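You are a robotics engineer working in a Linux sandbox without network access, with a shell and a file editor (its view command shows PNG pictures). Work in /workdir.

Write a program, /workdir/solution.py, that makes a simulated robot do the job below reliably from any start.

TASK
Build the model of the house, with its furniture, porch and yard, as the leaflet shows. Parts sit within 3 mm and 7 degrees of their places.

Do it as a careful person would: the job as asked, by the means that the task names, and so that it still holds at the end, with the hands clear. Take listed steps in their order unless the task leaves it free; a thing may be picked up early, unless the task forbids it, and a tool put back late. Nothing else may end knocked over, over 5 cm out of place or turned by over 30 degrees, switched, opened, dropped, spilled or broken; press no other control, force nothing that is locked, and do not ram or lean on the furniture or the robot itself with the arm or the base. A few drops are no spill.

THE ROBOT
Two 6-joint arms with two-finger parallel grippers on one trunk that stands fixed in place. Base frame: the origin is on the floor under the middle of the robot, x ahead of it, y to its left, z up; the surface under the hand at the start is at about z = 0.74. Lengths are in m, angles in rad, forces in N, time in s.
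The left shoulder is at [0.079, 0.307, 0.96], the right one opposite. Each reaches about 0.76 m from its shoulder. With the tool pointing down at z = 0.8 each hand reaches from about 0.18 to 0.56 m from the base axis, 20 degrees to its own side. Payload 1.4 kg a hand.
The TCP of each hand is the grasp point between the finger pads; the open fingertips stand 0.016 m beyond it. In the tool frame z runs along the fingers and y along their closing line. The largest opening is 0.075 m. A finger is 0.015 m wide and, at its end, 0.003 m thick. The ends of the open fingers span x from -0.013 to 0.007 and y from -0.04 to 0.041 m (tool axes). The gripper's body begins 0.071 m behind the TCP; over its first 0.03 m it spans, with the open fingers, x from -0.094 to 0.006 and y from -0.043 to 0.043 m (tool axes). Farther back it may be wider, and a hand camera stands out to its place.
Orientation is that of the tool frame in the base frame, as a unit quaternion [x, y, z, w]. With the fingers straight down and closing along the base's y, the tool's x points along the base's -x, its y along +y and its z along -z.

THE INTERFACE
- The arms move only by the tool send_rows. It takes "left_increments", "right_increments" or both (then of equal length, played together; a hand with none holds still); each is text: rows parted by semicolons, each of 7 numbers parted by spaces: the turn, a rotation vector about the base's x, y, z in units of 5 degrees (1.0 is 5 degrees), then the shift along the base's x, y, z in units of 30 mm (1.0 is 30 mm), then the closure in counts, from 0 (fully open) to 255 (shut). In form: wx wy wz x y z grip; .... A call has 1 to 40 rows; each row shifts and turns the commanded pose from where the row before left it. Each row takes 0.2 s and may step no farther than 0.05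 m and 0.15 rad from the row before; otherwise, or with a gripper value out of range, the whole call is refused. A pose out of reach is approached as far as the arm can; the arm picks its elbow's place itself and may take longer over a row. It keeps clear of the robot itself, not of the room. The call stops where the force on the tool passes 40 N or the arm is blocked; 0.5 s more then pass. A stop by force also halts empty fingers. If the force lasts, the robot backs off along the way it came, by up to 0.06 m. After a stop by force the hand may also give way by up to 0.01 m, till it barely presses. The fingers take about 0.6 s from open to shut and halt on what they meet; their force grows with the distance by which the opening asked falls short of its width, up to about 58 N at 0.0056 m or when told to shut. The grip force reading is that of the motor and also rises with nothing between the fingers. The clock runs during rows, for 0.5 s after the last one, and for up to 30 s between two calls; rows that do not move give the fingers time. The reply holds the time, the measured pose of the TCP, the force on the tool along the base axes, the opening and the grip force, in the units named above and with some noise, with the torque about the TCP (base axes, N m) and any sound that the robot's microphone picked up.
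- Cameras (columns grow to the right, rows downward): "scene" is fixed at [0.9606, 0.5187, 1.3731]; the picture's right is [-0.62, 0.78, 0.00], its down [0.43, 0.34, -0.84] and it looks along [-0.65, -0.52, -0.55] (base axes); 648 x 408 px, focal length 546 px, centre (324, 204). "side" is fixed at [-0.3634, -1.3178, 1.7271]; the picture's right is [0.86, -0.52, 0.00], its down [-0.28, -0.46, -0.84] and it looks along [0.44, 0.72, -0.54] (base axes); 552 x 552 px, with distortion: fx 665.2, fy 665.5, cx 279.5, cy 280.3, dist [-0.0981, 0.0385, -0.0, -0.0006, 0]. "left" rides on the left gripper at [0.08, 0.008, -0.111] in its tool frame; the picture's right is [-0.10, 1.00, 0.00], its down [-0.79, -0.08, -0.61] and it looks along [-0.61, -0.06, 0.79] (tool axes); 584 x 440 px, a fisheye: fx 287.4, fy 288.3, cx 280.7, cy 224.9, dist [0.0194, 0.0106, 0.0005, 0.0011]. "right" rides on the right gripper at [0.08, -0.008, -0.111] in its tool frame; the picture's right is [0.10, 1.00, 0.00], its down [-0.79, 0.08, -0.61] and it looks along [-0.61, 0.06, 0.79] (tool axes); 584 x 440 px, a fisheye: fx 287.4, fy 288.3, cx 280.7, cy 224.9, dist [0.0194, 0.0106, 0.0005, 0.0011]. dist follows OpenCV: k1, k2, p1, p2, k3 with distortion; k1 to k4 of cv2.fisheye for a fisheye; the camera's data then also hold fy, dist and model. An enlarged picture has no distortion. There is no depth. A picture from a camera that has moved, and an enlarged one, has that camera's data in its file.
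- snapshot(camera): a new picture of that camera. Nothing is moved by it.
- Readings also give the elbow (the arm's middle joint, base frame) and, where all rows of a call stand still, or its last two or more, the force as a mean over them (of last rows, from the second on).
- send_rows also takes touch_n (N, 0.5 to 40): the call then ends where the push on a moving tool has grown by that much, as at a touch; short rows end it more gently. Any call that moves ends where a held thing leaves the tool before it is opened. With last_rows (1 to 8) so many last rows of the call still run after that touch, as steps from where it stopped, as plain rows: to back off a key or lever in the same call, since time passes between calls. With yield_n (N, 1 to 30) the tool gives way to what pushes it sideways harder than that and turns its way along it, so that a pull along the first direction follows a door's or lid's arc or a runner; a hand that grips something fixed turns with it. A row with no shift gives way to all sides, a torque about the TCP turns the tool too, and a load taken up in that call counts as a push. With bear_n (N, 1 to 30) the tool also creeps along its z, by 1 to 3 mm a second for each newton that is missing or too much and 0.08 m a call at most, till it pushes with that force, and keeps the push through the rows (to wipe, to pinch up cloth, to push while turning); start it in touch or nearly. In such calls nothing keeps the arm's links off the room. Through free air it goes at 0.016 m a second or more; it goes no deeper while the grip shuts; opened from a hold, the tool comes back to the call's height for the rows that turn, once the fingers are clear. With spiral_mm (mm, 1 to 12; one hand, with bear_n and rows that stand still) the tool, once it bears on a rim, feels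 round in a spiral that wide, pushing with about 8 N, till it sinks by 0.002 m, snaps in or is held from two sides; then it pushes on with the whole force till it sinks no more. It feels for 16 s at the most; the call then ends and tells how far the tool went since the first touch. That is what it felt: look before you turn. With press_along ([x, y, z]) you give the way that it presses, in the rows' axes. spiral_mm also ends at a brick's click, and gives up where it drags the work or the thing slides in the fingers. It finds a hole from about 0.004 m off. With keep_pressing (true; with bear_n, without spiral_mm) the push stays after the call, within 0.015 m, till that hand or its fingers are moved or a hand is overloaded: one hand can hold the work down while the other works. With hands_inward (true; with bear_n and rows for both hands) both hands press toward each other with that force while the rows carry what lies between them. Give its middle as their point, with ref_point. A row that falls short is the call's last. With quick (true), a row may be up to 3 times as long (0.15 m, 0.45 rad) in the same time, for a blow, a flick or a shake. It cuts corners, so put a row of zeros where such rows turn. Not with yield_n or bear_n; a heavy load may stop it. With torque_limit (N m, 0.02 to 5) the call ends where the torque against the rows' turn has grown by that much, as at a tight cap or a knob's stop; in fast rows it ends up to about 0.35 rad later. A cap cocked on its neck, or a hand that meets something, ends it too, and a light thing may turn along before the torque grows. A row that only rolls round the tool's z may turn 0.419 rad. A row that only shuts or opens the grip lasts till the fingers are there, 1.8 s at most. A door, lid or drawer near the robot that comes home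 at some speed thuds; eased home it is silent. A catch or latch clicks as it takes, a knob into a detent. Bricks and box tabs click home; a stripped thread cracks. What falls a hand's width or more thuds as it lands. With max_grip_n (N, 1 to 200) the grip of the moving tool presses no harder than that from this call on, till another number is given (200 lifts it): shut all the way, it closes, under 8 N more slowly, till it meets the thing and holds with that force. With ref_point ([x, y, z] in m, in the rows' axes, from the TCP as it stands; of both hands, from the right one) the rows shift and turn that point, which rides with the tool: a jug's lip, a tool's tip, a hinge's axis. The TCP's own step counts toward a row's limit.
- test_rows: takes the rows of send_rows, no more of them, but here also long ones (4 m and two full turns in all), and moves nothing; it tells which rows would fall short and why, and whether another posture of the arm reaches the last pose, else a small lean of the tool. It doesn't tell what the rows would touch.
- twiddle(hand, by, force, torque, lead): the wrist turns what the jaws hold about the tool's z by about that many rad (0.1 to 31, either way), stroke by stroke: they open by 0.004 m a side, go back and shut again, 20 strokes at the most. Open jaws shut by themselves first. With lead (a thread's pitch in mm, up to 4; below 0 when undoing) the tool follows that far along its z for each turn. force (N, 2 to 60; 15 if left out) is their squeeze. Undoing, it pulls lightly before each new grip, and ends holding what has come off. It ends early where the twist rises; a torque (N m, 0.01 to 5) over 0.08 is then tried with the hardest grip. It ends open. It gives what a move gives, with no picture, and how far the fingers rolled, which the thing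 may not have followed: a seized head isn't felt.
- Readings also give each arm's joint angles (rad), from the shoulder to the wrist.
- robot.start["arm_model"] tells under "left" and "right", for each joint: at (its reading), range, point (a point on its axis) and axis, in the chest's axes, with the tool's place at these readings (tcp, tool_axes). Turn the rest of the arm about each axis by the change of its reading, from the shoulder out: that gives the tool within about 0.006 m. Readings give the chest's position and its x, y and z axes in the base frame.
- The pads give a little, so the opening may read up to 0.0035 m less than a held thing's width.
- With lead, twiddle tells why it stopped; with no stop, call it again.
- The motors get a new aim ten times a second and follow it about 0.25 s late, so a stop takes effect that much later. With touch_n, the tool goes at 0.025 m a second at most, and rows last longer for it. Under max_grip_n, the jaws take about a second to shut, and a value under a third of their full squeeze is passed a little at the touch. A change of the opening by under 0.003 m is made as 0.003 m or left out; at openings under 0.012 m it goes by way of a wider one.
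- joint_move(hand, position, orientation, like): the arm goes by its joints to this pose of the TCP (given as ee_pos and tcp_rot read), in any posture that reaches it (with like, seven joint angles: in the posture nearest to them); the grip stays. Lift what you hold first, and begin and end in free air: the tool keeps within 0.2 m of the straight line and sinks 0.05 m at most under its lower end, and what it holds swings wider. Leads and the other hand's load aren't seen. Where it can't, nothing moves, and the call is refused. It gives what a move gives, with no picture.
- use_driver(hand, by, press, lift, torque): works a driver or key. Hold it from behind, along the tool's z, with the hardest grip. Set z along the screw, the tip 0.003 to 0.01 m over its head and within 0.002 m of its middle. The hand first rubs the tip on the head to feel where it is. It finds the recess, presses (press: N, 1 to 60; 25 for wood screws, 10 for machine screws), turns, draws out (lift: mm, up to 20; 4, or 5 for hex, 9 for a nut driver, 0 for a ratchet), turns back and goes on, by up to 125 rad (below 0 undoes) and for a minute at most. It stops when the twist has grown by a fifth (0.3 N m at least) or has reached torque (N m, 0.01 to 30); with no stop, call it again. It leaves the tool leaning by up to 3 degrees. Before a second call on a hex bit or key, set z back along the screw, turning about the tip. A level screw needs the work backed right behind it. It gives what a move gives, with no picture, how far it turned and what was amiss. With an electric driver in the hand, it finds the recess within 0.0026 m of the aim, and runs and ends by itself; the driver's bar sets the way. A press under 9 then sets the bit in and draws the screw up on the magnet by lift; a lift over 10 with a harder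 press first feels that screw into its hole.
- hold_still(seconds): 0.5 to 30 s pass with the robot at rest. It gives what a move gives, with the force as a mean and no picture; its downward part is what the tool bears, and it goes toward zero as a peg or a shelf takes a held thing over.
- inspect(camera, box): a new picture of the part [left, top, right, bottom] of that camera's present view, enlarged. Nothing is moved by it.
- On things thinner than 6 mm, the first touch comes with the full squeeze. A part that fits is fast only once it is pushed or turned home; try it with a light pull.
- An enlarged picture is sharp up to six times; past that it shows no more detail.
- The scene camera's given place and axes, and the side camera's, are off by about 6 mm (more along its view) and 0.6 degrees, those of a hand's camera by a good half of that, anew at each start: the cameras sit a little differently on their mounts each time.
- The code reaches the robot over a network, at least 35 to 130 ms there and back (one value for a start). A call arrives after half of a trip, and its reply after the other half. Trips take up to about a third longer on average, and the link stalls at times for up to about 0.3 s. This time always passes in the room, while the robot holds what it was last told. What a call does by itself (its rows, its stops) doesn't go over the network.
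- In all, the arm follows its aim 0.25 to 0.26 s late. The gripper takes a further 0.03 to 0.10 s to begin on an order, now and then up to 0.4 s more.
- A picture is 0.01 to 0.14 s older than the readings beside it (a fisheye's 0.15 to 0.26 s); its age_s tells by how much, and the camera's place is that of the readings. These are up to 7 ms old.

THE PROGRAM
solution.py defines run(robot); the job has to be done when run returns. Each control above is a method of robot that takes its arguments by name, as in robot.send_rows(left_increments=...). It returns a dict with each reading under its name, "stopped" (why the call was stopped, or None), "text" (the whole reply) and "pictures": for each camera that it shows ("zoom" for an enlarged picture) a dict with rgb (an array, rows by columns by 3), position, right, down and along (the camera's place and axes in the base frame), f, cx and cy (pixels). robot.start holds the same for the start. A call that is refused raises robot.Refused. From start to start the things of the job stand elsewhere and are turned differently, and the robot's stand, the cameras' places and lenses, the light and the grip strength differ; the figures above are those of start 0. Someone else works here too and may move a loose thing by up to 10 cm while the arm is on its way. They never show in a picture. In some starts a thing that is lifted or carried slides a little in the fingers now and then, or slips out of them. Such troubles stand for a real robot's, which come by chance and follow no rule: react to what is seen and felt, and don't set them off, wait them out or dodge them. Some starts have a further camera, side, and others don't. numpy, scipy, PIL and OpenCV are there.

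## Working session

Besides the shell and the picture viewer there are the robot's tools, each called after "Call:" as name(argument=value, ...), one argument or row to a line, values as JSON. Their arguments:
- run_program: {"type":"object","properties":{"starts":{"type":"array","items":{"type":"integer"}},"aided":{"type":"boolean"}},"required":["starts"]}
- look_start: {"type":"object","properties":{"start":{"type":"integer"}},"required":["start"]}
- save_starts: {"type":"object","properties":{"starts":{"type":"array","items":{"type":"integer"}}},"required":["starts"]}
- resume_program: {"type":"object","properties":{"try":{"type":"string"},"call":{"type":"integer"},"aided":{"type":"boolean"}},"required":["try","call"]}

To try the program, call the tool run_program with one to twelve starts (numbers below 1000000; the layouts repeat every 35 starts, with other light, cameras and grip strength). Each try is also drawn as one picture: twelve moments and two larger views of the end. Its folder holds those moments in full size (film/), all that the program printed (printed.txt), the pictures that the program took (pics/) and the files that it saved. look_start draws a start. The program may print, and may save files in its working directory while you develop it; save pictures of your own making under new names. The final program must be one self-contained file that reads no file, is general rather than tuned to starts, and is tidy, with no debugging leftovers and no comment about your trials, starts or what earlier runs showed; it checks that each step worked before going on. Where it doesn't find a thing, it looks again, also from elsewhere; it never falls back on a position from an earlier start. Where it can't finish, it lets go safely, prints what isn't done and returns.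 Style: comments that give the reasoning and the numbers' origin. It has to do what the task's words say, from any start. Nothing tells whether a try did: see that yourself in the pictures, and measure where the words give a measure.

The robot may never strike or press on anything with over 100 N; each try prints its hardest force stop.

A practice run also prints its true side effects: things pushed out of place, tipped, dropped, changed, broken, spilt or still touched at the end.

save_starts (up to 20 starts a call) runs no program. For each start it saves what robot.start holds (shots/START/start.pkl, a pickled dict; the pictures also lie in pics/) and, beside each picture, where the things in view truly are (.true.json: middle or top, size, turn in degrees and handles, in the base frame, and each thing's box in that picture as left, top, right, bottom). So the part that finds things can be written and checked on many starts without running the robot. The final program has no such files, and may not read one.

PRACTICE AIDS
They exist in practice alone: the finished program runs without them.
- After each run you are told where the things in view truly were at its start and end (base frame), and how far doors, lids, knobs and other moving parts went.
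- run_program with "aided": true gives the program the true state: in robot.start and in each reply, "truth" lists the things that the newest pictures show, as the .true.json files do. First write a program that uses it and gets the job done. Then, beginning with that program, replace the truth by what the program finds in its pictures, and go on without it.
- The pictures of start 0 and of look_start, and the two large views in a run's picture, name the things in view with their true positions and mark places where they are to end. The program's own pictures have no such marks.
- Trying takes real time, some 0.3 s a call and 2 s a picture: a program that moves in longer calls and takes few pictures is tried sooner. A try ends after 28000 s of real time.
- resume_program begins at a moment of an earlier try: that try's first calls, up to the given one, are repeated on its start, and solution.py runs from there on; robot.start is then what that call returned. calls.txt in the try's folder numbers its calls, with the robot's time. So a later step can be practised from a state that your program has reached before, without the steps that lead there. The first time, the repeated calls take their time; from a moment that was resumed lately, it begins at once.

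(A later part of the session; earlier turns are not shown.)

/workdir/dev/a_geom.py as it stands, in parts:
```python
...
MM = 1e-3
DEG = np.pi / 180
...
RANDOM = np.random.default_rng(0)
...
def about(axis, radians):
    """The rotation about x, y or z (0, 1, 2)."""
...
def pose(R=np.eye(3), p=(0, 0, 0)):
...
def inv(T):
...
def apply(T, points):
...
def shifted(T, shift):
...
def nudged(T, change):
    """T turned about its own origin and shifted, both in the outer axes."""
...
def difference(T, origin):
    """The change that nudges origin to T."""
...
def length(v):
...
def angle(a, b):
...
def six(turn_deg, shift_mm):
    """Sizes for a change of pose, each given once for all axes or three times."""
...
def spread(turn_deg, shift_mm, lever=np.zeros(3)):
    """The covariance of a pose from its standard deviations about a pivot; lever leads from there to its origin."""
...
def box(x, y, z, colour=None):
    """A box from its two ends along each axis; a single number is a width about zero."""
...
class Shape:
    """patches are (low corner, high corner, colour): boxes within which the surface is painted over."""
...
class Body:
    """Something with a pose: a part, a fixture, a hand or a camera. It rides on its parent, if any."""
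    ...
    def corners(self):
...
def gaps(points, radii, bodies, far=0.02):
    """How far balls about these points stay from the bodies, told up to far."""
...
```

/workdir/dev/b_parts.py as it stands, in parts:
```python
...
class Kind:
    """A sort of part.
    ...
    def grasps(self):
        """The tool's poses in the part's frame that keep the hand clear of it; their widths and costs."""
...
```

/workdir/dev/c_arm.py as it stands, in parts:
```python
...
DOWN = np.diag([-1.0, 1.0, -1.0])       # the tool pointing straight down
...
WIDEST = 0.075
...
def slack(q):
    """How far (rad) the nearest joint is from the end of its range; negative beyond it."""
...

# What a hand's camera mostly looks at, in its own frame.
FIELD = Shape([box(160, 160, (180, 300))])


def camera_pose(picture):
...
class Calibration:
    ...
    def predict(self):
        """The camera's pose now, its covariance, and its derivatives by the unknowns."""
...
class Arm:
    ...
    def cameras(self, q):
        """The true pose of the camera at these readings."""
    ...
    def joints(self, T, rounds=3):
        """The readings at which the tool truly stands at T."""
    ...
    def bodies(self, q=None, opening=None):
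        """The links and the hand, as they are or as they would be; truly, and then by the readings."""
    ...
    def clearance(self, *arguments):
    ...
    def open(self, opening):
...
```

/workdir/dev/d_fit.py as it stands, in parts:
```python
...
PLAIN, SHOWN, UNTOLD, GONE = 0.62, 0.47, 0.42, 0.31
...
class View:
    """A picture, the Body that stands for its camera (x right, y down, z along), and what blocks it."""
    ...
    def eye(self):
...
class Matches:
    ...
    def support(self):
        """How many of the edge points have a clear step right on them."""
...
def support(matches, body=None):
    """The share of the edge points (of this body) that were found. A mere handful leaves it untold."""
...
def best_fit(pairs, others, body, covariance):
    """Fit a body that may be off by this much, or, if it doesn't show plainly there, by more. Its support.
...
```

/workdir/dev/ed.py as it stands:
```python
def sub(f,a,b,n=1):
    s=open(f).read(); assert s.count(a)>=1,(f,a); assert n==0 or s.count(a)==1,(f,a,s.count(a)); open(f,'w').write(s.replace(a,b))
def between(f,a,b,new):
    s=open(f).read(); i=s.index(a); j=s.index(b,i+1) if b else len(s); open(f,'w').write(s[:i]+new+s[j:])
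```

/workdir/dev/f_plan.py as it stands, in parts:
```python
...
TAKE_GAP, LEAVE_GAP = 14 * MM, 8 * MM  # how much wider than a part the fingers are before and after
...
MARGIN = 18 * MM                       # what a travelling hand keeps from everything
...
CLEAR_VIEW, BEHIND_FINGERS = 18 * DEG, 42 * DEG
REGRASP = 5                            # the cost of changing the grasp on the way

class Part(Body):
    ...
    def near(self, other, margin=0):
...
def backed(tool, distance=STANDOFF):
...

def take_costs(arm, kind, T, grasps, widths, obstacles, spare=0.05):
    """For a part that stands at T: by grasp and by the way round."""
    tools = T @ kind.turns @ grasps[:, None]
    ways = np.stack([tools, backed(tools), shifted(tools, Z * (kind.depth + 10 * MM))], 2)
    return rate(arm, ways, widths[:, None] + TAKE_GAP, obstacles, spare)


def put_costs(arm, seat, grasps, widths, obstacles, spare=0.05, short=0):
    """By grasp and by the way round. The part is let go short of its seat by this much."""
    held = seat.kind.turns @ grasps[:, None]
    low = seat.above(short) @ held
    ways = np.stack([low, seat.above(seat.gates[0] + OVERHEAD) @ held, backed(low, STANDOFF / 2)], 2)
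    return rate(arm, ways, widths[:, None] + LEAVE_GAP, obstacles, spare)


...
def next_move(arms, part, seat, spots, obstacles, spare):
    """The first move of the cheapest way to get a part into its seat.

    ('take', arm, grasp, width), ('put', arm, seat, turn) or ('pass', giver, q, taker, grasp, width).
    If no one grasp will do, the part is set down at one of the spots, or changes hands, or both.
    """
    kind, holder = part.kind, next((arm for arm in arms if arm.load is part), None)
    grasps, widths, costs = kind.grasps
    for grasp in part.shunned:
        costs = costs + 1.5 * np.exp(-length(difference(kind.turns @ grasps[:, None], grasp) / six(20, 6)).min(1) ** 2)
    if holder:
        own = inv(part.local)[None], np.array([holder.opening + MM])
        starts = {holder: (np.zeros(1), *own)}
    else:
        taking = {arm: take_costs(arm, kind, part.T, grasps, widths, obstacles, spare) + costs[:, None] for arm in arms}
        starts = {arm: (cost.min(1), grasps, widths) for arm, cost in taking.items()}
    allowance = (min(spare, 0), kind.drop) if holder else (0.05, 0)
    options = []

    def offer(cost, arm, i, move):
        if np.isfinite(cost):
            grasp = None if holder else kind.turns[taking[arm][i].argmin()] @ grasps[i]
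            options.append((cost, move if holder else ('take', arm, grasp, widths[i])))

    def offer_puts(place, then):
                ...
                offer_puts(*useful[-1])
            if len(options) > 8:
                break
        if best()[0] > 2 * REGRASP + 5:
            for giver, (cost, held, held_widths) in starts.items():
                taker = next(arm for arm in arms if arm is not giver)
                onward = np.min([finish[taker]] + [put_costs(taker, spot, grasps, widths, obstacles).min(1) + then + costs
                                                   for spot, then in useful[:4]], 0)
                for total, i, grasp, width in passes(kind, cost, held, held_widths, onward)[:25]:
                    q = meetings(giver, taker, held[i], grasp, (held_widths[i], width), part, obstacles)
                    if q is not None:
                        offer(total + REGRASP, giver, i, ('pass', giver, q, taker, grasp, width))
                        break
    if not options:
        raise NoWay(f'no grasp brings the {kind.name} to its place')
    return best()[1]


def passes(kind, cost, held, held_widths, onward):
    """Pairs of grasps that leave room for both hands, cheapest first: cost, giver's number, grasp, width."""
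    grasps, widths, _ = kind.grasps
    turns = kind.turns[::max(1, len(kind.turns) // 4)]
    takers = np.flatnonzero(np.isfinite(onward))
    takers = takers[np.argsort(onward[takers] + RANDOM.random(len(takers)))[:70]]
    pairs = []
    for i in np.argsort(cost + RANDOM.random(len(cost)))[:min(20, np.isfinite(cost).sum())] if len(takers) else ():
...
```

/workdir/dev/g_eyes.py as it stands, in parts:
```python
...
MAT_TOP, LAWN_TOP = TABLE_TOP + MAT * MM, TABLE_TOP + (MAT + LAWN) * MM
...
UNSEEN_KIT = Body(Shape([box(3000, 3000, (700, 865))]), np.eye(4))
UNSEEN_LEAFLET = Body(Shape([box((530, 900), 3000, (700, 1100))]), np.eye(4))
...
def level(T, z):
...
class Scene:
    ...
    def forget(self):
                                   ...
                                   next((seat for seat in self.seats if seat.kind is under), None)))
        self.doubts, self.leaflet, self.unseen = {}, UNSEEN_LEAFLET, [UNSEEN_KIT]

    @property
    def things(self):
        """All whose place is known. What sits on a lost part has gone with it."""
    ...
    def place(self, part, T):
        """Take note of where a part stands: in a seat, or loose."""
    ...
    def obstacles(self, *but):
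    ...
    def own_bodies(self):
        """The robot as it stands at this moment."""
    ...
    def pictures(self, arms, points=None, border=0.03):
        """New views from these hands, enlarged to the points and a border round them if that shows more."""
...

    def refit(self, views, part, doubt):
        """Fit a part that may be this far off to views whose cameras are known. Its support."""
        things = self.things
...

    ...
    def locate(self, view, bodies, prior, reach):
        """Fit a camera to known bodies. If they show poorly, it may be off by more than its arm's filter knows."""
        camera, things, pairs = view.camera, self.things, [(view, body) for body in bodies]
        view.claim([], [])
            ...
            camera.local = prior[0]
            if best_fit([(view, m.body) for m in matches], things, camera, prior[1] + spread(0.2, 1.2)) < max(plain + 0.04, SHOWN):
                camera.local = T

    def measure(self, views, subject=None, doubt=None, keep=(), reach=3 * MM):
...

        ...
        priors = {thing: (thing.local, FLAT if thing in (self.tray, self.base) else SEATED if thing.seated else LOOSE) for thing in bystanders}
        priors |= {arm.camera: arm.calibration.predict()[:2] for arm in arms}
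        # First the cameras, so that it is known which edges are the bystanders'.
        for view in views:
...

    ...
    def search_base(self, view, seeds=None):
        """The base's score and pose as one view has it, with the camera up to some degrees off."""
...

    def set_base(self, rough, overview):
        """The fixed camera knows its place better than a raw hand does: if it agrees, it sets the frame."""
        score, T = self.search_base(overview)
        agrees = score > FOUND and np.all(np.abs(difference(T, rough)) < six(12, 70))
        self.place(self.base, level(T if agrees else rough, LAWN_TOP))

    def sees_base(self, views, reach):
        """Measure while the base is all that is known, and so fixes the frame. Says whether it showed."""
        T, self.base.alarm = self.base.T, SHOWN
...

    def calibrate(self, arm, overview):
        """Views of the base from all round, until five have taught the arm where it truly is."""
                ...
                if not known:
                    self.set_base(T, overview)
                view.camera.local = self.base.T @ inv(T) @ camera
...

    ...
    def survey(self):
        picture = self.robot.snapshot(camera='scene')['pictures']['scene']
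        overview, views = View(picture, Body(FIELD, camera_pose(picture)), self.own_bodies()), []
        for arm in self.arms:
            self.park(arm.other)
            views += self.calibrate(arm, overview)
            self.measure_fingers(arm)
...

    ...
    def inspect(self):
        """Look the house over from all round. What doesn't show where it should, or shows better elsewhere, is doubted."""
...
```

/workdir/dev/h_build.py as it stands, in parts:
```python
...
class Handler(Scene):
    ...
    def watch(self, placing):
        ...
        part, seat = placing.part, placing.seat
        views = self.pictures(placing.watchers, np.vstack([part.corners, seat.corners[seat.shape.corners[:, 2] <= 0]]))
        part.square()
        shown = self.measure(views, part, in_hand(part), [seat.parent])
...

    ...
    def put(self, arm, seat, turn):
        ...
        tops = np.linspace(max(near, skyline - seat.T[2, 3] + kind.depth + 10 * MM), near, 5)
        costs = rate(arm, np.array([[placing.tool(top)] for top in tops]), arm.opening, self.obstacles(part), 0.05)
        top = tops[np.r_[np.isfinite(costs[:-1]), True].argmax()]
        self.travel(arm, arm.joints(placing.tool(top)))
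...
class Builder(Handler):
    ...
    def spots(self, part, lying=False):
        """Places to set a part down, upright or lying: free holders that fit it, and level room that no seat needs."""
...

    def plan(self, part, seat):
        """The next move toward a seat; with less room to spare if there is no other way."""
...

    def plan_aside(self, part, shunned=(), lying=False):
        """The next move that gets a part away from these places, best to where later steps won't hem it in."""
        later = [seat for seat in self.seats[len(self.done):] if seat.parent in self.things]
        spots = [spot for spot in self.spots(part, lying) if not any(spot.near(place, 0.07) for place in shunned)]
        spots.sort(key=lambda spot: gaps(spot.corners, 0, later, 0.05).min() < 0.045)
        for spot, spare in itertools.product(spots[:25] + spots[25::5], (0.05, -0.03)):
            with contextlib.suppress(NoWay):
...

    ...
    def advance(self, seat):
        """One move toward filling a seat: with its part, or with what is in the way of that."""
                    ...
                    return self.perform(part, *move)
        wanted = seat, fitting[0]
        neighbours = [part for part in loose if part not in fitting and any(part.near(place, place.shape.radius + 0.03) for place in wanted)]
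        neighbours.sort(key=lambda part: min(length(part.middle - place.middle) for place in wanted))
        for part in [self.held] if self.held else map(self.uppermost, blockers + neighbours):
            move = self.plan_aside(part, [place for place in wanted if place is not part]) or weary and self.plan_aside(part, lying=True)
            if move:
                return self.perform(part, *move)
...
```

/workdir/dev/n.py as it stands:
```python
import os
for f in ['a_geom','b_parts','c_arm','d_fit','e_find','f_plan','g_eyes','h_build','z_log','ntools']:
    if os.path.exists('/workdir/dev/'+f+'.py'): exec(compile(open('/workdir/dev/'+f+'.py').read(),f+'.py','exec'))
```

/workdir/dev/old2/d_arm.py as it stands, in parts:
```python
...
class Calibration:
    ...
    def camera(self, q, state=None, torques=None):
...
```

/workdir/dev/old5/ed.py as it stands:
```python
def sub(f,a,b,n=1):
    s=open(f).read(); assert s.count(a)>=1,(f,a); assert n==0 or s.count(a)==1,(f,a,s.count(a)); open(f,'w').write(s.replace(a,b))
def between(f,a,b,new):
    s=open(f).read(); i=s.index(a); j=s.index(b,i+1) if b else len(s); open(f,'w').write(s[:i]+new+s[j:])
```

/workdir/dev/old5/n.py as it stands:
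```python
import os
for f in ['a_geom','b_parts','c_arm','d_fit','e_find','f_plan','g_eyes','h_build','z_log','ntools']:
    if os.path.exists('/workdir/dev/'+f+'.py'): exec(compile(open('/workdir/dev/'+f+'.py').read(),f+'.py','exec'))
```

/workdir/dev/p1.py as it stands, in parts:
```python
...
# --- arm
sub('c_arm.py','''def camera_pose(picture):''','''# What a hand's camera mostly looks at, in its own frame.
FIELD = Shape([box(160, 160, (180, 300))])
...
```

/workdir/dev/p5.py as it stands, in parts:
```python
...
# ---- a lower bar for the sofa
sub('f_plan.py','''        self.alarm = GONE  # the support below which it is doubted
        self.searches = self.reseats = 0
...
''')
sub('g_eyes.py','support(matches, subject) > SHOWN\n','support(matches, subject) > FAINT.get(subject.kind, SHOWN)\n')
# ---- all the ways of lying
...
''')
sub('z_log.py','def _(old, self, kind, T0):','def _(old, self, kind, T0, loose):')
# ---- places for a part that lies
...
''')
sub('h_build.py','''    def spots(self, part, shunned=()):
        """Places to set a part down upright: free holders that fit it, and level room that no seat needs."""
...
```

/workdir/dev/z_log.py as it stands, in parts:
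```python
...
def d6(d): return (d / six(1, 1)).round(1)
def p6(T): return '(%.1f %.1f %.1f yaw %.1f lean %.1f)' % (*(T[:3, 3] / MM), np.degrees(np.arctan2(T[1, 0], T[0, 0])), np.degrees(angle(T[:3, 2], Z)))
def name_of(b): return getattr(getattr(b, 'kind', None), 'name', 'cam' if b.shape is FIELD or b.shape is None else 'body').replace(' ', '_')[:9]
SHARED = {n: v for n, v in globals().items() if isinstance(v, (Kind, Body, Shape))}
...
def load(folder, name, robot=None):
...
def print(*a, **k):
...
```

```bash
cd /workdir/dev; export OMP_NUM_THREADS=1; cat >> b6.py <<'E'
def vp(arm,target,distances,obstacles,bearing,lat,margin=MARGIN):
    azimuth, pitch, roll, distance = (v.ravel() for v in np.meshgrid(
        np.arange(0, 360, 20) * DEG, np.arange(10, 81, 14) * DEG, np.array([0, -35, 35, -70, 70]) * DEG, distances))
    sight = about(2, azimuth) @ about(1, -pitch) @ about(2, roll)
    R = sight @ about(1, bearing) @ about(0,lat) @ DOWN
    q = arm.joints(pose(R, target + sight[:, :, 2] * distance[:, None] - R @ inv(arm.hand.local)[:3, 3]), 2)
    q = q[slack(q) > 0.1]
    return q[arm.clearance(q, WIDEST, obstacles, arm.cargo) > margin] if len(q) else q
for b in (18,0,35):
  for lat in (-35,0,35):
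    q=vp(right,seat.middle,(.24,.3,.37,.44),obs,b*DEG,lat*DEG); print(b,lat,len(q),[ (right.cameras(x)[:3,3]*1e3).round().tolist() for x in q[::max(1,len(q)//3)][:3]])
E
python3 b6.py | tail -9
```

```text
18 -35 24 [[160.0, -312.0, 1145.0], [235.0, -418.0, 1069.0], [226.0, -473.0, 977.0]]
18 0 0 []
18 35 2 [[41.0, -170.0, 1145.0], [41.0, -169.0, 1146.0]]
0 -35 32 [[160.0, -311.0, 1145.0], [235.0, -418.0, 1069.0], [237.0, -410.0, 949.0]]
0 0 3 [[88.0, -251.0, 1145.0], [121.0, -223.0, 1090.0], [22.0, -177.0, 1026.0]]
0 35 4 [[41.0, -170.0, 1145.0], [41.0, -170.0, 1145.0], [121.0, -223.0, 1090.0]]
35 -35 8 [[226.0, -473.0, 977.0], [237.0, -410.0, 949.0], [365.0, -473.0, 977.0]]
35 0 0 []
35 35 2 [[-30.0, -196.0, 1069.0], [22.0, -177.0, 1026.0]]
```

```bash
cd /workdir/dev; export OMP_NUM_THREADS=1; cat > p6.py <<'E'
from ed import *
sub('g_eyes.py','''        self.doubts, self.leaflet, self.unseen = {}, UNSEEN_LEAFLET, [UNSEEN_KIT]
''','''        self.doubts, self.leaflet, self.unseen = {}, UNSEEN_LEAFLET, [UNSEEN_KIT]
        self.overview = None  # the fixed camera's last whole view
''')
sub('g_eyes.py','''    def refit(self, views, part, doubt):
''','''    def steady(self, view):
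        """The prior of a camera that was fitted to the base before, and has not moved."""
        return view.camera.local, spread(0.4, 2, view.eye - self.base.middle)

    def overlook(self, points):
        """An enlarged view of these points from the fixed camera; none if that can't be fitted to what stands there."""
        frame = self.overview.frame(points, 0.04)
        reply = self.robot.inspect(camera='scene', box=frame) if frame else self.robot.snapshot(camera='scene')
        view = View(*reply['pictures'].values(), Body(self.overview.camera.shape, self.overview.camera.local), self.own_bodies())
        standing = [thing for thing in self.things[1:] if not any(thing is arm.load for arm in self.arms)]
        if self.locate(view, standing, self.steady(view), 6 * MM) < SHOWN:
            return []
        self.overview.camera = view.camera
        return [view]

    def refit(self, views, part, doubt):
''')
sub('g_eyes.py','''        """Fit a camera to known bodies. If they show poorly, it may be off by more than its arm's filter knows."""
''','''        """Fit a camera to known bodies; their support. If that is poor, it may be off by more than its prior has it."""
''')
sub('g_eyes.py','''            if best_fit([(view, m.body) for m in matches], things, camera, prior[1] + spread(0.2, 1.2)) < max(plain + 0.04, SHOWN):
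                camera.local = T
''','''            shown = best_fit([(view, m.body) for m in matches], things, camera, prior[1] + spread(0.2, 1.2))
            if shown > max(plain + 0.04, SHOWN):
                return shown
            camera.local = T
        return plain
''')
sub('g_eyes.py','''        priors |= {arm.camera: arm.calibration.predict()[:2] for arm in arms}
''','''        priors |= {view.camera: self.steady(view) for view in views} | {arm.camera: arm.calibration.predict()[:2] for arm in arms}
''')
sub('g_eyes.py','''    def set_base(self, rough, overview):
        """The fixed camera knows its place better than a raw hand does: if it agrees, it sets the frame."""
        score, T = self.search_base(overview)
''','''    def set_base(self, rough):
        """The fixed camera knows its place better than a raw hand does: if it agrees, it sets the frame."""
        score, T = self.search_base(self.overview)
''')
sub('g_eyes.py','''        self.place(self.base, level(T if agrees else rough, LAWN_TOP))
''','''        self.place(self.base, level(T if agrees else rough, LAWN_TOP))
        if agrees:
            self.overview.camera.local = self.base.T @ inv(T) @ self.overview.camera.local
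''')
sub('g_eyes.py','def calibrate(self, arm, overview):','def calibrate(self, arm):')
sub('g_eyes.py','self.set_base(T, overview)','self.set_base(T)')
sub('g_eyes.py','''        overview, views = View(picture, Body(FIELD, camera_pose(picture)), self.own_bodies()), []
''','''        self.overview, views = View(picture, Body(FAR_FIELD, camera_pose(picture)), self.own_bodies()), []
''')
sub('g_eyes.py','self.calibrate(arm, overview)','self.calibrate(arm)')
sub('c_arm.py','''# What a hand's camera mostly looks at, in its own frame.
FIELD = Shape([box(160, 160, (180, 300))])
''','''# What a hand's camera mostly looks at, in its own frame; and the fixed camera.
FIELD, FAR_FIELD = Shape([box(160, 160, (180, 300))]), Shape([box(250, 250, (900, 1100))])
''')
sub('h_build.py','''        views = self.pictures(placing.watchers, np.vstack([part.corners, seat.corners[seat.shape.corners[:, 2] <= 0]]))
''','''        points = np.vstack([part.corners, seat.corners[seat.shape.corners[:, 2] <= 0]])
        views = self.pictures(placing.watchers, points)
        if len(views) < 2 or part.failures:  # one camera alone tells little of how far off things are
            views += self.overlook(points)
''')
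sub('z_log.py',"b.shape is FIELD or","b.shape in (FIELD, FAR_FIELD) or")
E
python3 p6.py; sed -n 76,104p z_log.py | cut -c1-260; grep -n "def spread" -A8 a_geom.py
cat > b7.py <<'E'
exec(open('n.py').read())
sc=load(glob.glob('/workdir/runs/'+sys.argv[1])[0],'s%04d'%int(sys.argv[2])); part=next(p for p in sc.parts if p.kind.name.startswith(sys.argv[3])); print(p6(part.T))
kind=part.kind; grasps,widths,costs=kind.grasps; arm=sc.arms[0]
tools=part.T@kind.turns@grasps[:,None]
rows=[]
for i in range(len(grasps)):
  for k in range(len(kind.turns)):
    T=tools[i,k]; W=np.array([T,backed(T),shifted(T,Z*(kind.depth+.01))]); q=arm.joints(W); s=slack(q)
    if s.min()>-.25:
        cl={name_of(o) if o is not sc.leaflet else 'leaflet':round(arm.clearance(q,widths[i]+TAKE_GAP,[o]).min()*1e3,1) for o in sc.obstacles(part)}
        rows.append((-s.min(),'w%.0f lean %.0f'%(widths[i]*1e3,angle(T[:3,2],-Z)/DEG),q[0].round(2),{k:v for k,v in cl.items() if v<4}))
for r in sorted(rows,key=lambda r:r[0])[:14]: print('%.2f'%-r[0],*r[1:])
print(p6(sc.leaflet.T),sc.leaflet.shape.high)
E
python3 b7.py 026_start23 412 porch
```

```text
def _(old, self, views, subject=None, doubt=None, keep=(), reach=3 * MM):
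    n = [PICS.get(id(v.rgb), (-1,))[0] for v in views]; t = time.time(); before = set(self.doubtful)
    LAST['n'] = LAST.get('n', 0) + 1
    if LOG: dump((self, (views, subject, doubt, keep, reach)), 'm%03d' % LAST['n'])
    ok = old(self, views, subject, doubt, keep, reach)
    print('  m%d c%d p%s %s %.1fs' % (LAST['n'], calls(self), n, 'ok' if ok else 'FAILED', time.time() - t), *('%s %.2f/%d' % (name_of(b), s, LAST['k'][b]) for b, s in LAST['s'].items() if b is subject or (b is self.base and s) or (LAST['k'][b] > 60 and s < .4
          '|', *('%s%s' % (name_of(b), d6(d)) for b, d in LAST['d'].items() if b is subject or b.shape is FIELD or b.shape is None), *(['DOUBT'] + ['%s:%.2f' % (name_of(b), self.doubts[b]) for b in set(self.doubtful) - before] if set(self.doubtful) - before el
    return ok
@wrap(Scene, 'inspect')
def _(old, self):
    print(' INSPECT c%d' % calls(self)); LAST['refits'] = True
    try: old(self)
    finally: LAST['refits'] = False
@wrap(Scene, 'refit')
def _(old, self, views, part, doubt):
    T = part.T; s = old(self, views, part, doubt)
    if LAST.get('refits'): print('   refit', name_of(part), '%.2f' % s, d6(difference(part.T, T)), *('misfit %.1f %.1f' % tuple(np.divide(seat.misfit(part), (MM, DEG))) for seat in self.seats if self.sitter(seat) is part))
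    return s
@wrap(Scene, 'locate')
def _(old, self, view, bodies, prior, reach):
    LAST['best'] = []; log = []; inner = globals()['best_fit']
    def spy(pairs, others, body, cov): log.append(support(LAST['m'])); log.append(nudged(prior[0], LAST['d'][body])); return inner(pairs, others, body, cov)
    globals()['best_fit'] = spy
    try: old(self, view, bodies, prior, reach)
    finally: globals()['best_fit'] = inner
    if log and LAST['best'][0] > log[0] + .04: print('   locate %.2f -> %.2f' % (log[0], LAST['best'][0]), d6(difference(view.camera.local, log[1])))
@wrap(Scene, 'find_leaflet')
def _(old, self, views):
    old(self, views); print('  leaflet', p6(inv(self.tray.T) @ self.leaflet.T), 'found' if self.leaflet.parent is None else 'NOT FOUND')
112:def spread(turn_deg, shift_mm, lever=np.zeros(3)):
113-    """The covariance of a pose from its standard deviations about a pivot; lever leads from there to its origin."""
114-    A = np.eye(6)
115-    A[3:, :3] = np.cross(np.eye(3), lever).T
116-    return A @ np.diag(six(turn_deg, shift_mm) ** 2) @ A.T
117-
118-
119-def scattered(T, covariance, count):
120-    """T itself, and poses drawn at random about it."""
(638.6 339.4 746.1 yaw 40.7 lean 9.3)
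0.59 w30 lean 53 [0.09 1.08 1.29 0.09 2.22 0.43] {'body': np.float64(0.5), 'mat': np.float64(-13.3), 'bed': np.float64(-4.1), 'short_blu': np.float64(-23.4)}
0.59 w30 lean 53 [0.09 1.08 1.29 0.09 2.22 0.43] {'body': np.float64(0.5), 'mat': np.float64(-13.3), 'bed': np.float64(-4.1), 'short_blu': np.float64(-23.4)}
0.48 w30 lean 63 [ 0.12  1.07  1.47 -0.27  2.31  0.32] {'body': np.float64(-24.4), 'mat': np.float64(-27.7), 'bed': np.float64(-6.7), 'short_blu': np.float64(-22.3)}
0.48 w30 lean 63 [ 0.12  1.07  1.47 -0.27  2.31  0.32] {'body': np.float64(-24.4), 'mat': np.float64(-27.7), 'bed': np.float64(-6.7), 'short_blu': np.float64(-22.3)}
0.46 w30 lean 43 [0.05 1.16 1.02 0.45 2.12 0.5 ] {'mat': np.float64(3.8), 'bed': np.float64(-0.5), 'short_blu': np.float64(-20.5)}
0.46 w30 lean 43 [0.05 1.16 1.02 0.45 2.12 0.5 ] {'mat': np.float64(3.8), 'bed': np.float64(-0.5), 'short_blu': np.float64(-20.5)}
0.40 w30 lean 73 [ 0.14  1.12  1.58 -0.66  2.38  0.17] {'body': np.float64(-41.1), 'mat': np.float64(-17.6), 'bed': np.float64(-0.8), 'short_blu': np.float64(-30.4)}
0.40 w30 lean 73 [ 0.14  1.12  1.58 -0.66  2.38  0.17] {'body': np.float64(-41.1), 'mat': np.float64(-17.6), 'bed': np.float64(-0.8), 'short_blu': np.float64(-30.4)}
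0.34 w30 lean 83 [ 0.16  1.22  1.61 -1.05  2.42 -0.02] {'body': np.float64(-34.8), 'mat': np.float64(-19.1), 'bed': np.float64(-15.4), 'long_blue': np.float64(-36.2), 'short_blu': np.float64(-51.1)}
0.34 w30 lean 83 [ 0.16  1.22  1.61 -1.05  2.42 -0.02] {'body': np.float64(-34.8), 'mat': np.float64(-19.1), 'bed': np.float64(-15.4), 'long_blue': np.float64(-36.2), 'short_blu': np.float64(-51.1)}
0.30 w58 lean 54 [-0.27  1.28  0.85  0.6   0.69 -0.91] {'body': np.float64(-5.2), 'mat': np.float64(-1.3)}
0.27 w58 lean 54 [-0.26  1.29  0.82  0.61  0.7  -0.9 ] {'body': np.float64(-3.5), 'mat': np.float64(0.7)}
0.27 w58 lean 54 [-0.26  1.29  0.82  0.61  0.7  -0.9 ] {'body': np.float64(-3.5), 'mat': np.float64(0.7)}
0.24 w58 lean 54 [-0.25  1.31  0.79  0.6   0.7  -0.88] {'body': np.float64(-6.7), 'mat': np.float64(0.3)}
(637.1 -94.1 740.0 yaw 0.7 lean 0.0) [0.25  0.22  0.272]Traceback (most recent call last):
  File "/workdir/dev/p6.py", line 67, in <module>
    sub('z_log.py',"b.shape is FIELD or","b.shape in (FIELD, FAR_FIELD) or")
    ~~~^^^^^^^^^^^^^^^^^^^^^^^^^^^^^^^^^^^^^^^^^^^^^^^^^^^^^^^^^^^^^^^^^^^^^
  File "/workdir/dev/ed.py", line 2, in sub
    s=open(f).read(); assert s.count(a)>=1,(f,a); assert n==0 or s.count(a)==1,(f,a,s.count(a)); open(f,'w').write(s.replace(a,b))
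                                                         ^^^^^^^^^^^^^^^^^^^^^
AssertionError: ('z_log.py', 'b.shape is FIELD or', 2)
```

```bash
cd /workdir/dev; export OMP_NUM_THREADS=1; python3 - <<'E'
from ed import *
sub('z_log.py',"b.shape is FIELD or","b.shape in (FIELD, FAR_FIELD) or",0)
sub('z_log.py',"    try: old(self, view, bodies, prior, reach)","    try: r = old(self, view, bodies, prior, reach)")
sub('z_log.py',"d6(difference(view.camera.local, log[1])))\n","d6(difference(view.camera.local, log[1])))\n    if view.camera.shape is FAR_FIELD: print('   fixed %.2f' % r, d6(difference(view.camera.local, prior[0])))\n    return r\n")
sub('b7.py',"round(arm.clearance(q,widths[i]+TAKE_GAP,[o]).min()*1e3,1)","round(float(arm.clearance(q,widths[i]+TAKE_GAP,[o]).min()*1e3),1)")
sub('b7.py',"rows.append((-s.min(),'w%.0f","k or rows.append((-s.min(),(apply(grasps[i],Z*.009)*1e3).round(),'w%.0f")
sub('b7.py',"key=lambda r:r[0])[:14]","key=lambda r:-min([*r[-1].values(),4]))[:12]")
E
python3 b7.py 026_start23 412 porch
```

```text
(638.6 339.4 746.1 yaw 40.7 lean 9.3)
-0.05 [ 0.  0. 10.] w58 lean 35 [-0.28  1.4   0.64  0.98  0.98  2.03] {'body': 2.4, 'mat': 1.9}
-0.08 [-0.  0. 11.] w30 lean 33 [0.02 1.37 0.52 0.89 2.   0.54] {'short_blu': -1.1}
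0.27 [ 0.  0. 10.] w58 lean 54 [-0.26  1.29  0.82  0.61  0.7  -0.9 ] {'body': -3.5, 'mat': 0.7}
0.30 [0. 7. 7.] w58 lean 54 [-0.27  1.28  0.85  0.6   0.69 -0.91] {'body': -5.2, 'mat': -1.3}
-0.07 [0. 7. 7.] w58 lean 44 [-0.33  1.32  0.91  0.7   0.82  2.05] {'body': -13.1, 'mat': 0.3}
0.46 [-0.  0. 11.] w30 lean 43 [0.05 1.16 1.02 0.45 2.12 0.5 ] {'mat': 3.8, 'bed': -0.5, 'short_blu': -20.5}
0.59 [-0.  0. 11.] w30 lean 53 [0.09 1.08 1.29 0.09 2.22 0.43] {'body': 0.5, 'mat': -13.3, 'bed': -4.1, 'short_blu': -23.4}
0.48 [-0.  0. 11.] w30 lean 63 [ 0.12  1.07  1.47 -0.27  2.31  0.32] {'body': -24.4, 'mat': -27.7, 'bed': -6.7, 'short_blu': -22.3}
0.22 [ 0.  0. 10.] w58 lean 64 [-0.3   1.23  1.07  0.25  0.55 -0.78] {'body': -28.4, 'mat': 1.1}
-0.15 [ 0.  0. 10.] w58 lean 54 [-0.34  1.32  1.04  0.45  0.67  2.13] {'body': -29.3, 'mat': -4.0}
0.21 [0. 7. 7.] w58 lean 64 [-0.31  1.22  1.09  0.26  0.55 -0.8 ] {'body': -30.1, 'mat': -1.0}
-0.13 [0. 7. 7.] w58 lean 54 [-0.35  1.32  1.05  0.45  0.67  2.11] {'body': -31.1, 'mat': -4.5}
(637.1 -94.1 740.0 yaw 0.7 lean 0.0) [0.25  0.22  0.272]
```

```bash
cd /workdir/dev; export OMP_NUM_THREADS=1; cat > p7.py <<'E'
from ed import *
sub('f_plan.py','''    grasps, widths, costs = kind.grasps
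    for grasp in part.shunned:
''','''    grasps, widths, costs = kind.grasps
    if spare < SPARES[0] and not holder:  # where the usual grasps won't do, one between them may
        pinch = pose(p=Z * Kind.PINCH)
        changes = RANDOM.uniform(-1, 1, (3, len(grasps), 6)) * six((0, 5, 0), (2, 0, 2))
        grasps = np.concatenate([grasps, *(grasps @ pinch @ nudged(np.eye(4), changes) @ inv(pinch))])
        widths, costs = np.tile(widths, 4), np.r_[costs, np.tile(costs + 0.3, 3)]
    for grasp in part.shunned:
''')
sub('f_plan.py','''REGRASP = 5  ''','''SPARES = 0.05, 0, -0.03                # rad kept from the joints' ends: as a rule, and if need be; room shrinks alike
REGRASP = 5  ''')
sub('f_plan.py','def take_costs(arm, kind, T, grasps, widths, obstacles, spare=0.05):','def take_costs(arm, kind, T, grasps, widths, obstacles, spare=SPARES[0]):')
sub('f_plan.py','obstacles, spare=0.05, short=0):','obstacles, spare=SPARES[0], short=0):')
sub('f_plan.py','if holder else (0.05, 0)','if holder else (SPARES[0], 0)')
sub('f_plan.py','''                for total, i, grasp, width in passes(kind, cost, held, held_widths, onward)[:25]:''','''                for total, i, grasp, width in passes(kind, (cost, held, held_widths), (onward, grasps, widths))[:25]:''')
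sub('f_plan.py','''def passes(kind, cost, held, held_widths, onward):
    """Pairs of grasps that leave room for both hands, cheapest first: cost, giver's number, grasp, width."""
    grasps, widths, _ = kind.grasps
''','''def passes(kind, giving, taking):
    """Pairs of grasps that leave room for both hands, cheapest first: cost, giver's number, grasp, width."""
    (cost, held, held_widths), (onward, grasps, widths) = giving, taking
''')
between('h_build.py','    def plan(self, part, seat):','    def plan_aside','''    def plan(self, part, seat, *ignored):
        """The next move toward a seat; with less room to spare if there is no other way."""
        for spare in SPARES:
            with contextlib.suppress(NoWay):
                return next_move(self.arms, part, seat, lambda: self.spots(part), self.obstacles(part, *ignored), spare)
        return None

    def in_the_way(self, part, seat, others):
        """The hand as it would take a part if these others were gone, and those of them that it would meet."""
        move = self.plan(part, seat, *others)
        if not move:
            return [], []
        _, arm, grasp, width = move
        q = arm.joints(np.array([part.T @ grasp, backed(part.T @ grasp)]))
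        return arm.bodies(q[0], width + TAKE_GAP)[3:4], [other for other in others if arm.clearance(q, width + TAKE_GAP, [other]).min() < 2 * MM]

''')
sub('h_build.py','''        spots = [spot for spot in self.spots(part, lying) if not any(spot.near(place, 0.07) for place in shunned)]
''','''        spots = [spot for spot in self.spots(part, lying) if gaps(spot.corners, 0, shunned, 0.05).min() > 0.03]
''')
sub('h_build.py','spots[:25] + spots[25::5], (0.05, -0.03))','spots[:25] + spots[25::5], SPARES[::2])')
sub('h_build.py','''        wanted = seat, fitting[0]
        neighbours = [part for part in loose if part not in fitting and any(part.near(place, place.shape.radius + 0.03) for place in wanted)]
        neighbours.sort(key=lambda part: min(length(part.middle - place.middle) for place in wanted))
        for part in [self.held] if self.held else map(self.uppermost, blockers + neighbours):
            move = self.plan_aside(part, [place for place in wanted if place is not part]) or weary and self.plan_aside(part, lying=True)
''','''        wanted, others = [seat, fitting[0]], [part for part in loose if part not in fitting]
        neighbours = [part for part in others if any(part.near(place, place.shape.radius + 0.03) for place in wanted)]
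        neighbours.sort(key=lambda part: min(length(part.middle - place.middle) for place in wanted))
        if not (held or blockers or fitting[0].buried):
            hand, blockers = self.in_the_way(fitting[0], seat, others)
            wanted += hand
        for part in [held] if held else map(self.uppermost, blockers + neighbours):
            move = self.plan_aside(part, [place for place in wanted if place is not part]) or weary and self.plan_aside(part, lying=True)
''')
sub('h_build.py','self.obstacles(part), 0.05)\n        top','self.obstacles(part), SPARES[0])\n        top')
E
python3 p7.py; cat > b8.py <<'E'
exec(open('n.py').read())
sc=load(glob.glob('/workdir/runs/'+sys.argv[1])[0],'s%04d'%int(sys.argv[2]))
for p in sc.parts+sc.seats: p.__dict__.setdefault('failures',0)
def perform(part,action,arm,*rest):
    print(name_of(part),action,arm.name, *(('lean %.0f w %.0f'%(angle((part.T@rest[0])[:3,2],-Z)/DEG,rest[1]*1e3), slack(arm.joints(part.T@rest[0])), arm.clearance(arm.joints((part.T@rest[0])[None]),rest[1]+TAKE_GAP,sc.obstacles(part))) if action=='take' else (p6(rest[0].T),) if action=='put' else ()))
sc.perform=perform
for k in range(int(sys.argv[3])):
    t=time.time()
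    try: sc.advance(sc.seats[len(sc.done)])
    except Trouble as e: print(e)
    print('%.1fs'%(time.time()-t))
E
python3 b8.py 026_start23 412 4; python3 b8.py 025_start20 138 1;  for s in 89 35 3 10 15 28; do echo == $s; ./lg 026_start$s 0 2000 | grep -A9 -B2 FAILED | grep -E "FAILED|near|there|THERE|TAKE" | cut -c1-170 | head -8; done
```

```text
porch_roo take left lean 51 w 58 0.1664586169356238 [0.002]
1.6s
porch_roo take left lean 52 w 58 0.206291143704614 [0.]
1.0s
porch_roo take left lean 50 w 58 0.1303481765575163 [0.]
1.0s
porch_roo take left lean 52 w 58 0.18846442809175534 [0.002]
0.9s
no grasp brings the sofa to its place
7.6s
== 89
 TAKE c445 left porch_roo (476.3 335.6 748.4 yaw 26.7 lean 0.3) width 30.0 lean 0 [0 0 11]
  m92 c451 p[146] FAILED 0.8s porch_roo 0.46/115 | cam[0.1 0 -0.1 -0.1 0.2 -0.3] porch_roo[-0.3 0.2 0.1 0.7 1.3 -0.4]
  near porch roof 0.67 (476.8 336.5 748.7 yaw 26.4 lean 0.5) [0.2 -0.2 -0.3 0.6 0.9 0.2] 0.4s
  there
== 35
 TAKE c422 right sign (193.1 -424.3 761.5 yaw 89.4 lean 0.1) width 36.0 lean 10 [0 0 30]
  m93 c425 p[148] FAILED 0.3s sign 0.42/0 | cam[0.2 0 0 -0.3 0.9 0.1] sign[0 0 0 0 0 0]
 TAKE c434 right sign (192.2 -423.2 761.2 yaw 88.7 lean 0.7) width 36.0 lean 9 [0 0 30]
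  m96 c438 p[151] FAILED 0.3s sign 0.42/0 | cam[0.2 0 0.1 -0.1 0.6 0.2] sign[0 0 0 0 0 0]
== 3
 TAKE c428 right sign (194.1 -438.7 761.2 yaw 90.5 lean 0.1) width 36.0 lean 10 [0 0 30]
  m93 c432 p[147] FAILED 0.3s sign 0.42/0 | cam[0.2 0.1 0 -0.5 0.7 -0.1] sign[0 0 0 0 0 0]
 TAKE c440 right sign (194.3 -438.9 760.7 yaw 90.3 lean 0.5) width 36.0 lean 10 [0 0 30]
  m96 c443 p[150] FAILED 0.5s sign 0.42/0 | cam[0 -0.1 0.1 0.1 0.3 0.7] sign[0 0 0 0 0 0]
 TAKE c451 right sign (194.4 -439.4 760.9 yaw 90.5 lean 0.4) width 36.0 lean 10 [0 0 30]
  m99 c454 p[153] FAILED 0.2s sign 0.42/0 | cam[0.1 0.1 0 -0.5 0.3 -0.1] sign[0 0 0 0 0 0]
== 10
 TAKE c672 right bed (315.9 -136.2 756.7 yaw -30.7 lean 1.0) width 48.3 lean 1 [0 0 9]
  m145 c677 p[224] FAILED 0.5s lawn_base 0.75/144 bed 0.14/188 | cam[0 0 0.1 0 0.1 0.2] bed[-0.1 0.1 -2.1 -0.1 0.2 0.1]
== 15
 TAKE c709 left long_blue (404.2 158.9 764.8 yaw 89.9 lean 21.8) width 6.0 lean 45 [0 0 46]
  m149 c713 p[236] FAILED 1.0s lawn_base 0.58/78 long_blue 0.38/46 | cam[0 -0.3 -0.1 0.8 0 0.3] long_blue[0.4 0.3 -0.7 3.3 3.5 -0.3]
  near long blue wall 0.61 (406.7 160.2 763.8 yaw 89.8 lean 37.6) [0.1 15.8 0 2.5 1.3 -1 ] 0.3s
  there
== 28
 TAKE c551 left bed (539.0 341.9 748.8 yaw 0.5 lean 0.8) width 48.3 lean 10 [0 0 9]
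  m120 c553 p[189] FAILED 1.1s bed 0.14/188 | cam[0 0 0 0 0.4 -0.8] bed[-0.2 -0.4 -2.5 0.6 -0.7 0 ]
```

```bash
cd /workdir/dev; cat mk; ls; wc -l a_geom.py b_parts.py c_arm.py d_fit.py e_find.py f_plan.py g_eyes.py h_build.py z_log.py z_run.py; cat z_run.py; df -h /workdir | tail -1; free -m
```

```text
#!/bin/sh
cd /workdir/dev; cat a_geom.py b_parts.py c_arm.py d_fit.py e_find.py f_plan.py g_eyes.py $(ls h_build.py 2>/dev/null) z_log.py ${1:-z_run.py} > ../solution.py; python3 -m pyflakes ../solution.py 2>/dev/null; python3 -c "exec(compile(open('../solution.py').read(),'s','exec'),{'__name__':'sol'})"
a1.py
a2.py
a3.py
a4.py
a5.py
a6.py
a7.py
a8.py
a9.py
a_geom.py
b1.py
b2.py
b3.py
b4.py
b5.py
b6.py
b7.py
b8.py
b_parts.py
bm.py
bm2.py
bm_cases.pkl
c_arm.py
d_fit.py
e7.pkl
e_find.py
ed.py
f_plan.py
g_eyes.py
h_build.py
j1.py
j2.py
j3.py
j4.py
j5.py
lg
mk
mount1.pkl
mv.py
n.py
ntools.py
old
old2
old5
old6
old7
old8
old_g_eyes.txt
p1.py
p2.py
p3.py
p4.py
p5.py
p6.py
p7.py
pl
rec
sf.py
t1.py
t2.py
u1.py
u2.py
u3.py
u4.py
u5.py
u6.py
u7.py
u8.py
u9.py
v1.py
v2.py
v3.py
v4.py
v5.py
v6.py
v7.py
v8.py
v9.py
w1.py
w2.py
w3.py
w4.py
w5.py
w6.py
w7.py
w8.py
x1.py
x2.py
y1.py
y2.py
y3.py
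y4.py
y5.py
z_exp.py
z_log.py
z_run.py
   320 a_geom.py
   187 b_parts.py
   358 c_arm.py
   266 d_fit.py
   219 e_find.py
   290 f_plan.py
   459 g_eyes.py
   470 h_build.py
   183 z_log.py
    20 z_run.py
  2772 total
RESUME = None
UNTIL = 20
MOST = 2000
real_run = run
def run(robot):
    global LOG
    robot = Recorder(robot); LAST['t0'] = time.time(); LOG = open('log.txt', 'w')
    LAST['until'] = lambda b: UNTIL < 20 and len(b.done) >= UNTIL or robot.calls > MOST
    made = []
    init = Scene.__init__; Scene.__init__ = lambda self, r: (init(self, r), made.append(self))[0]
    try:
        if RESUME:
            b = load(RESUME[0], 's%04d' % RESUME[1], robot); robot.calls = RESUME[1]; made.append(b); b.build(); b.finish()
        else:
            real_run(robot)
    except Exception: both(traceback.format_exc())
    b = made[0]
    both('seated', sum(bool(b.sitter(s)) for s in b.seats), 'worst', np.max([np.divide(s.misfit(b.sitter(s)), (MM, DEG)) for s in b.seats if b.sitter(s)] + [(0, 0)], 0).round(1), 'confirms', LAST.get('confirms', 0))
    dump(b, 'end')
    pickle.dump((robot.moves, LAST.get('sends')), open('rec/moves.pkl', 'wb')); both('time %.0f calls %d mem %d' % (time.time() - LAST['t0'], robot.calls, peak()))
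/dev/vda        252G   11G   71G  14% /
               total        used        free      shared  buff/cache   available
Mem:            3984         396        3304          13         534        3588
Swap:              0           0           0
```

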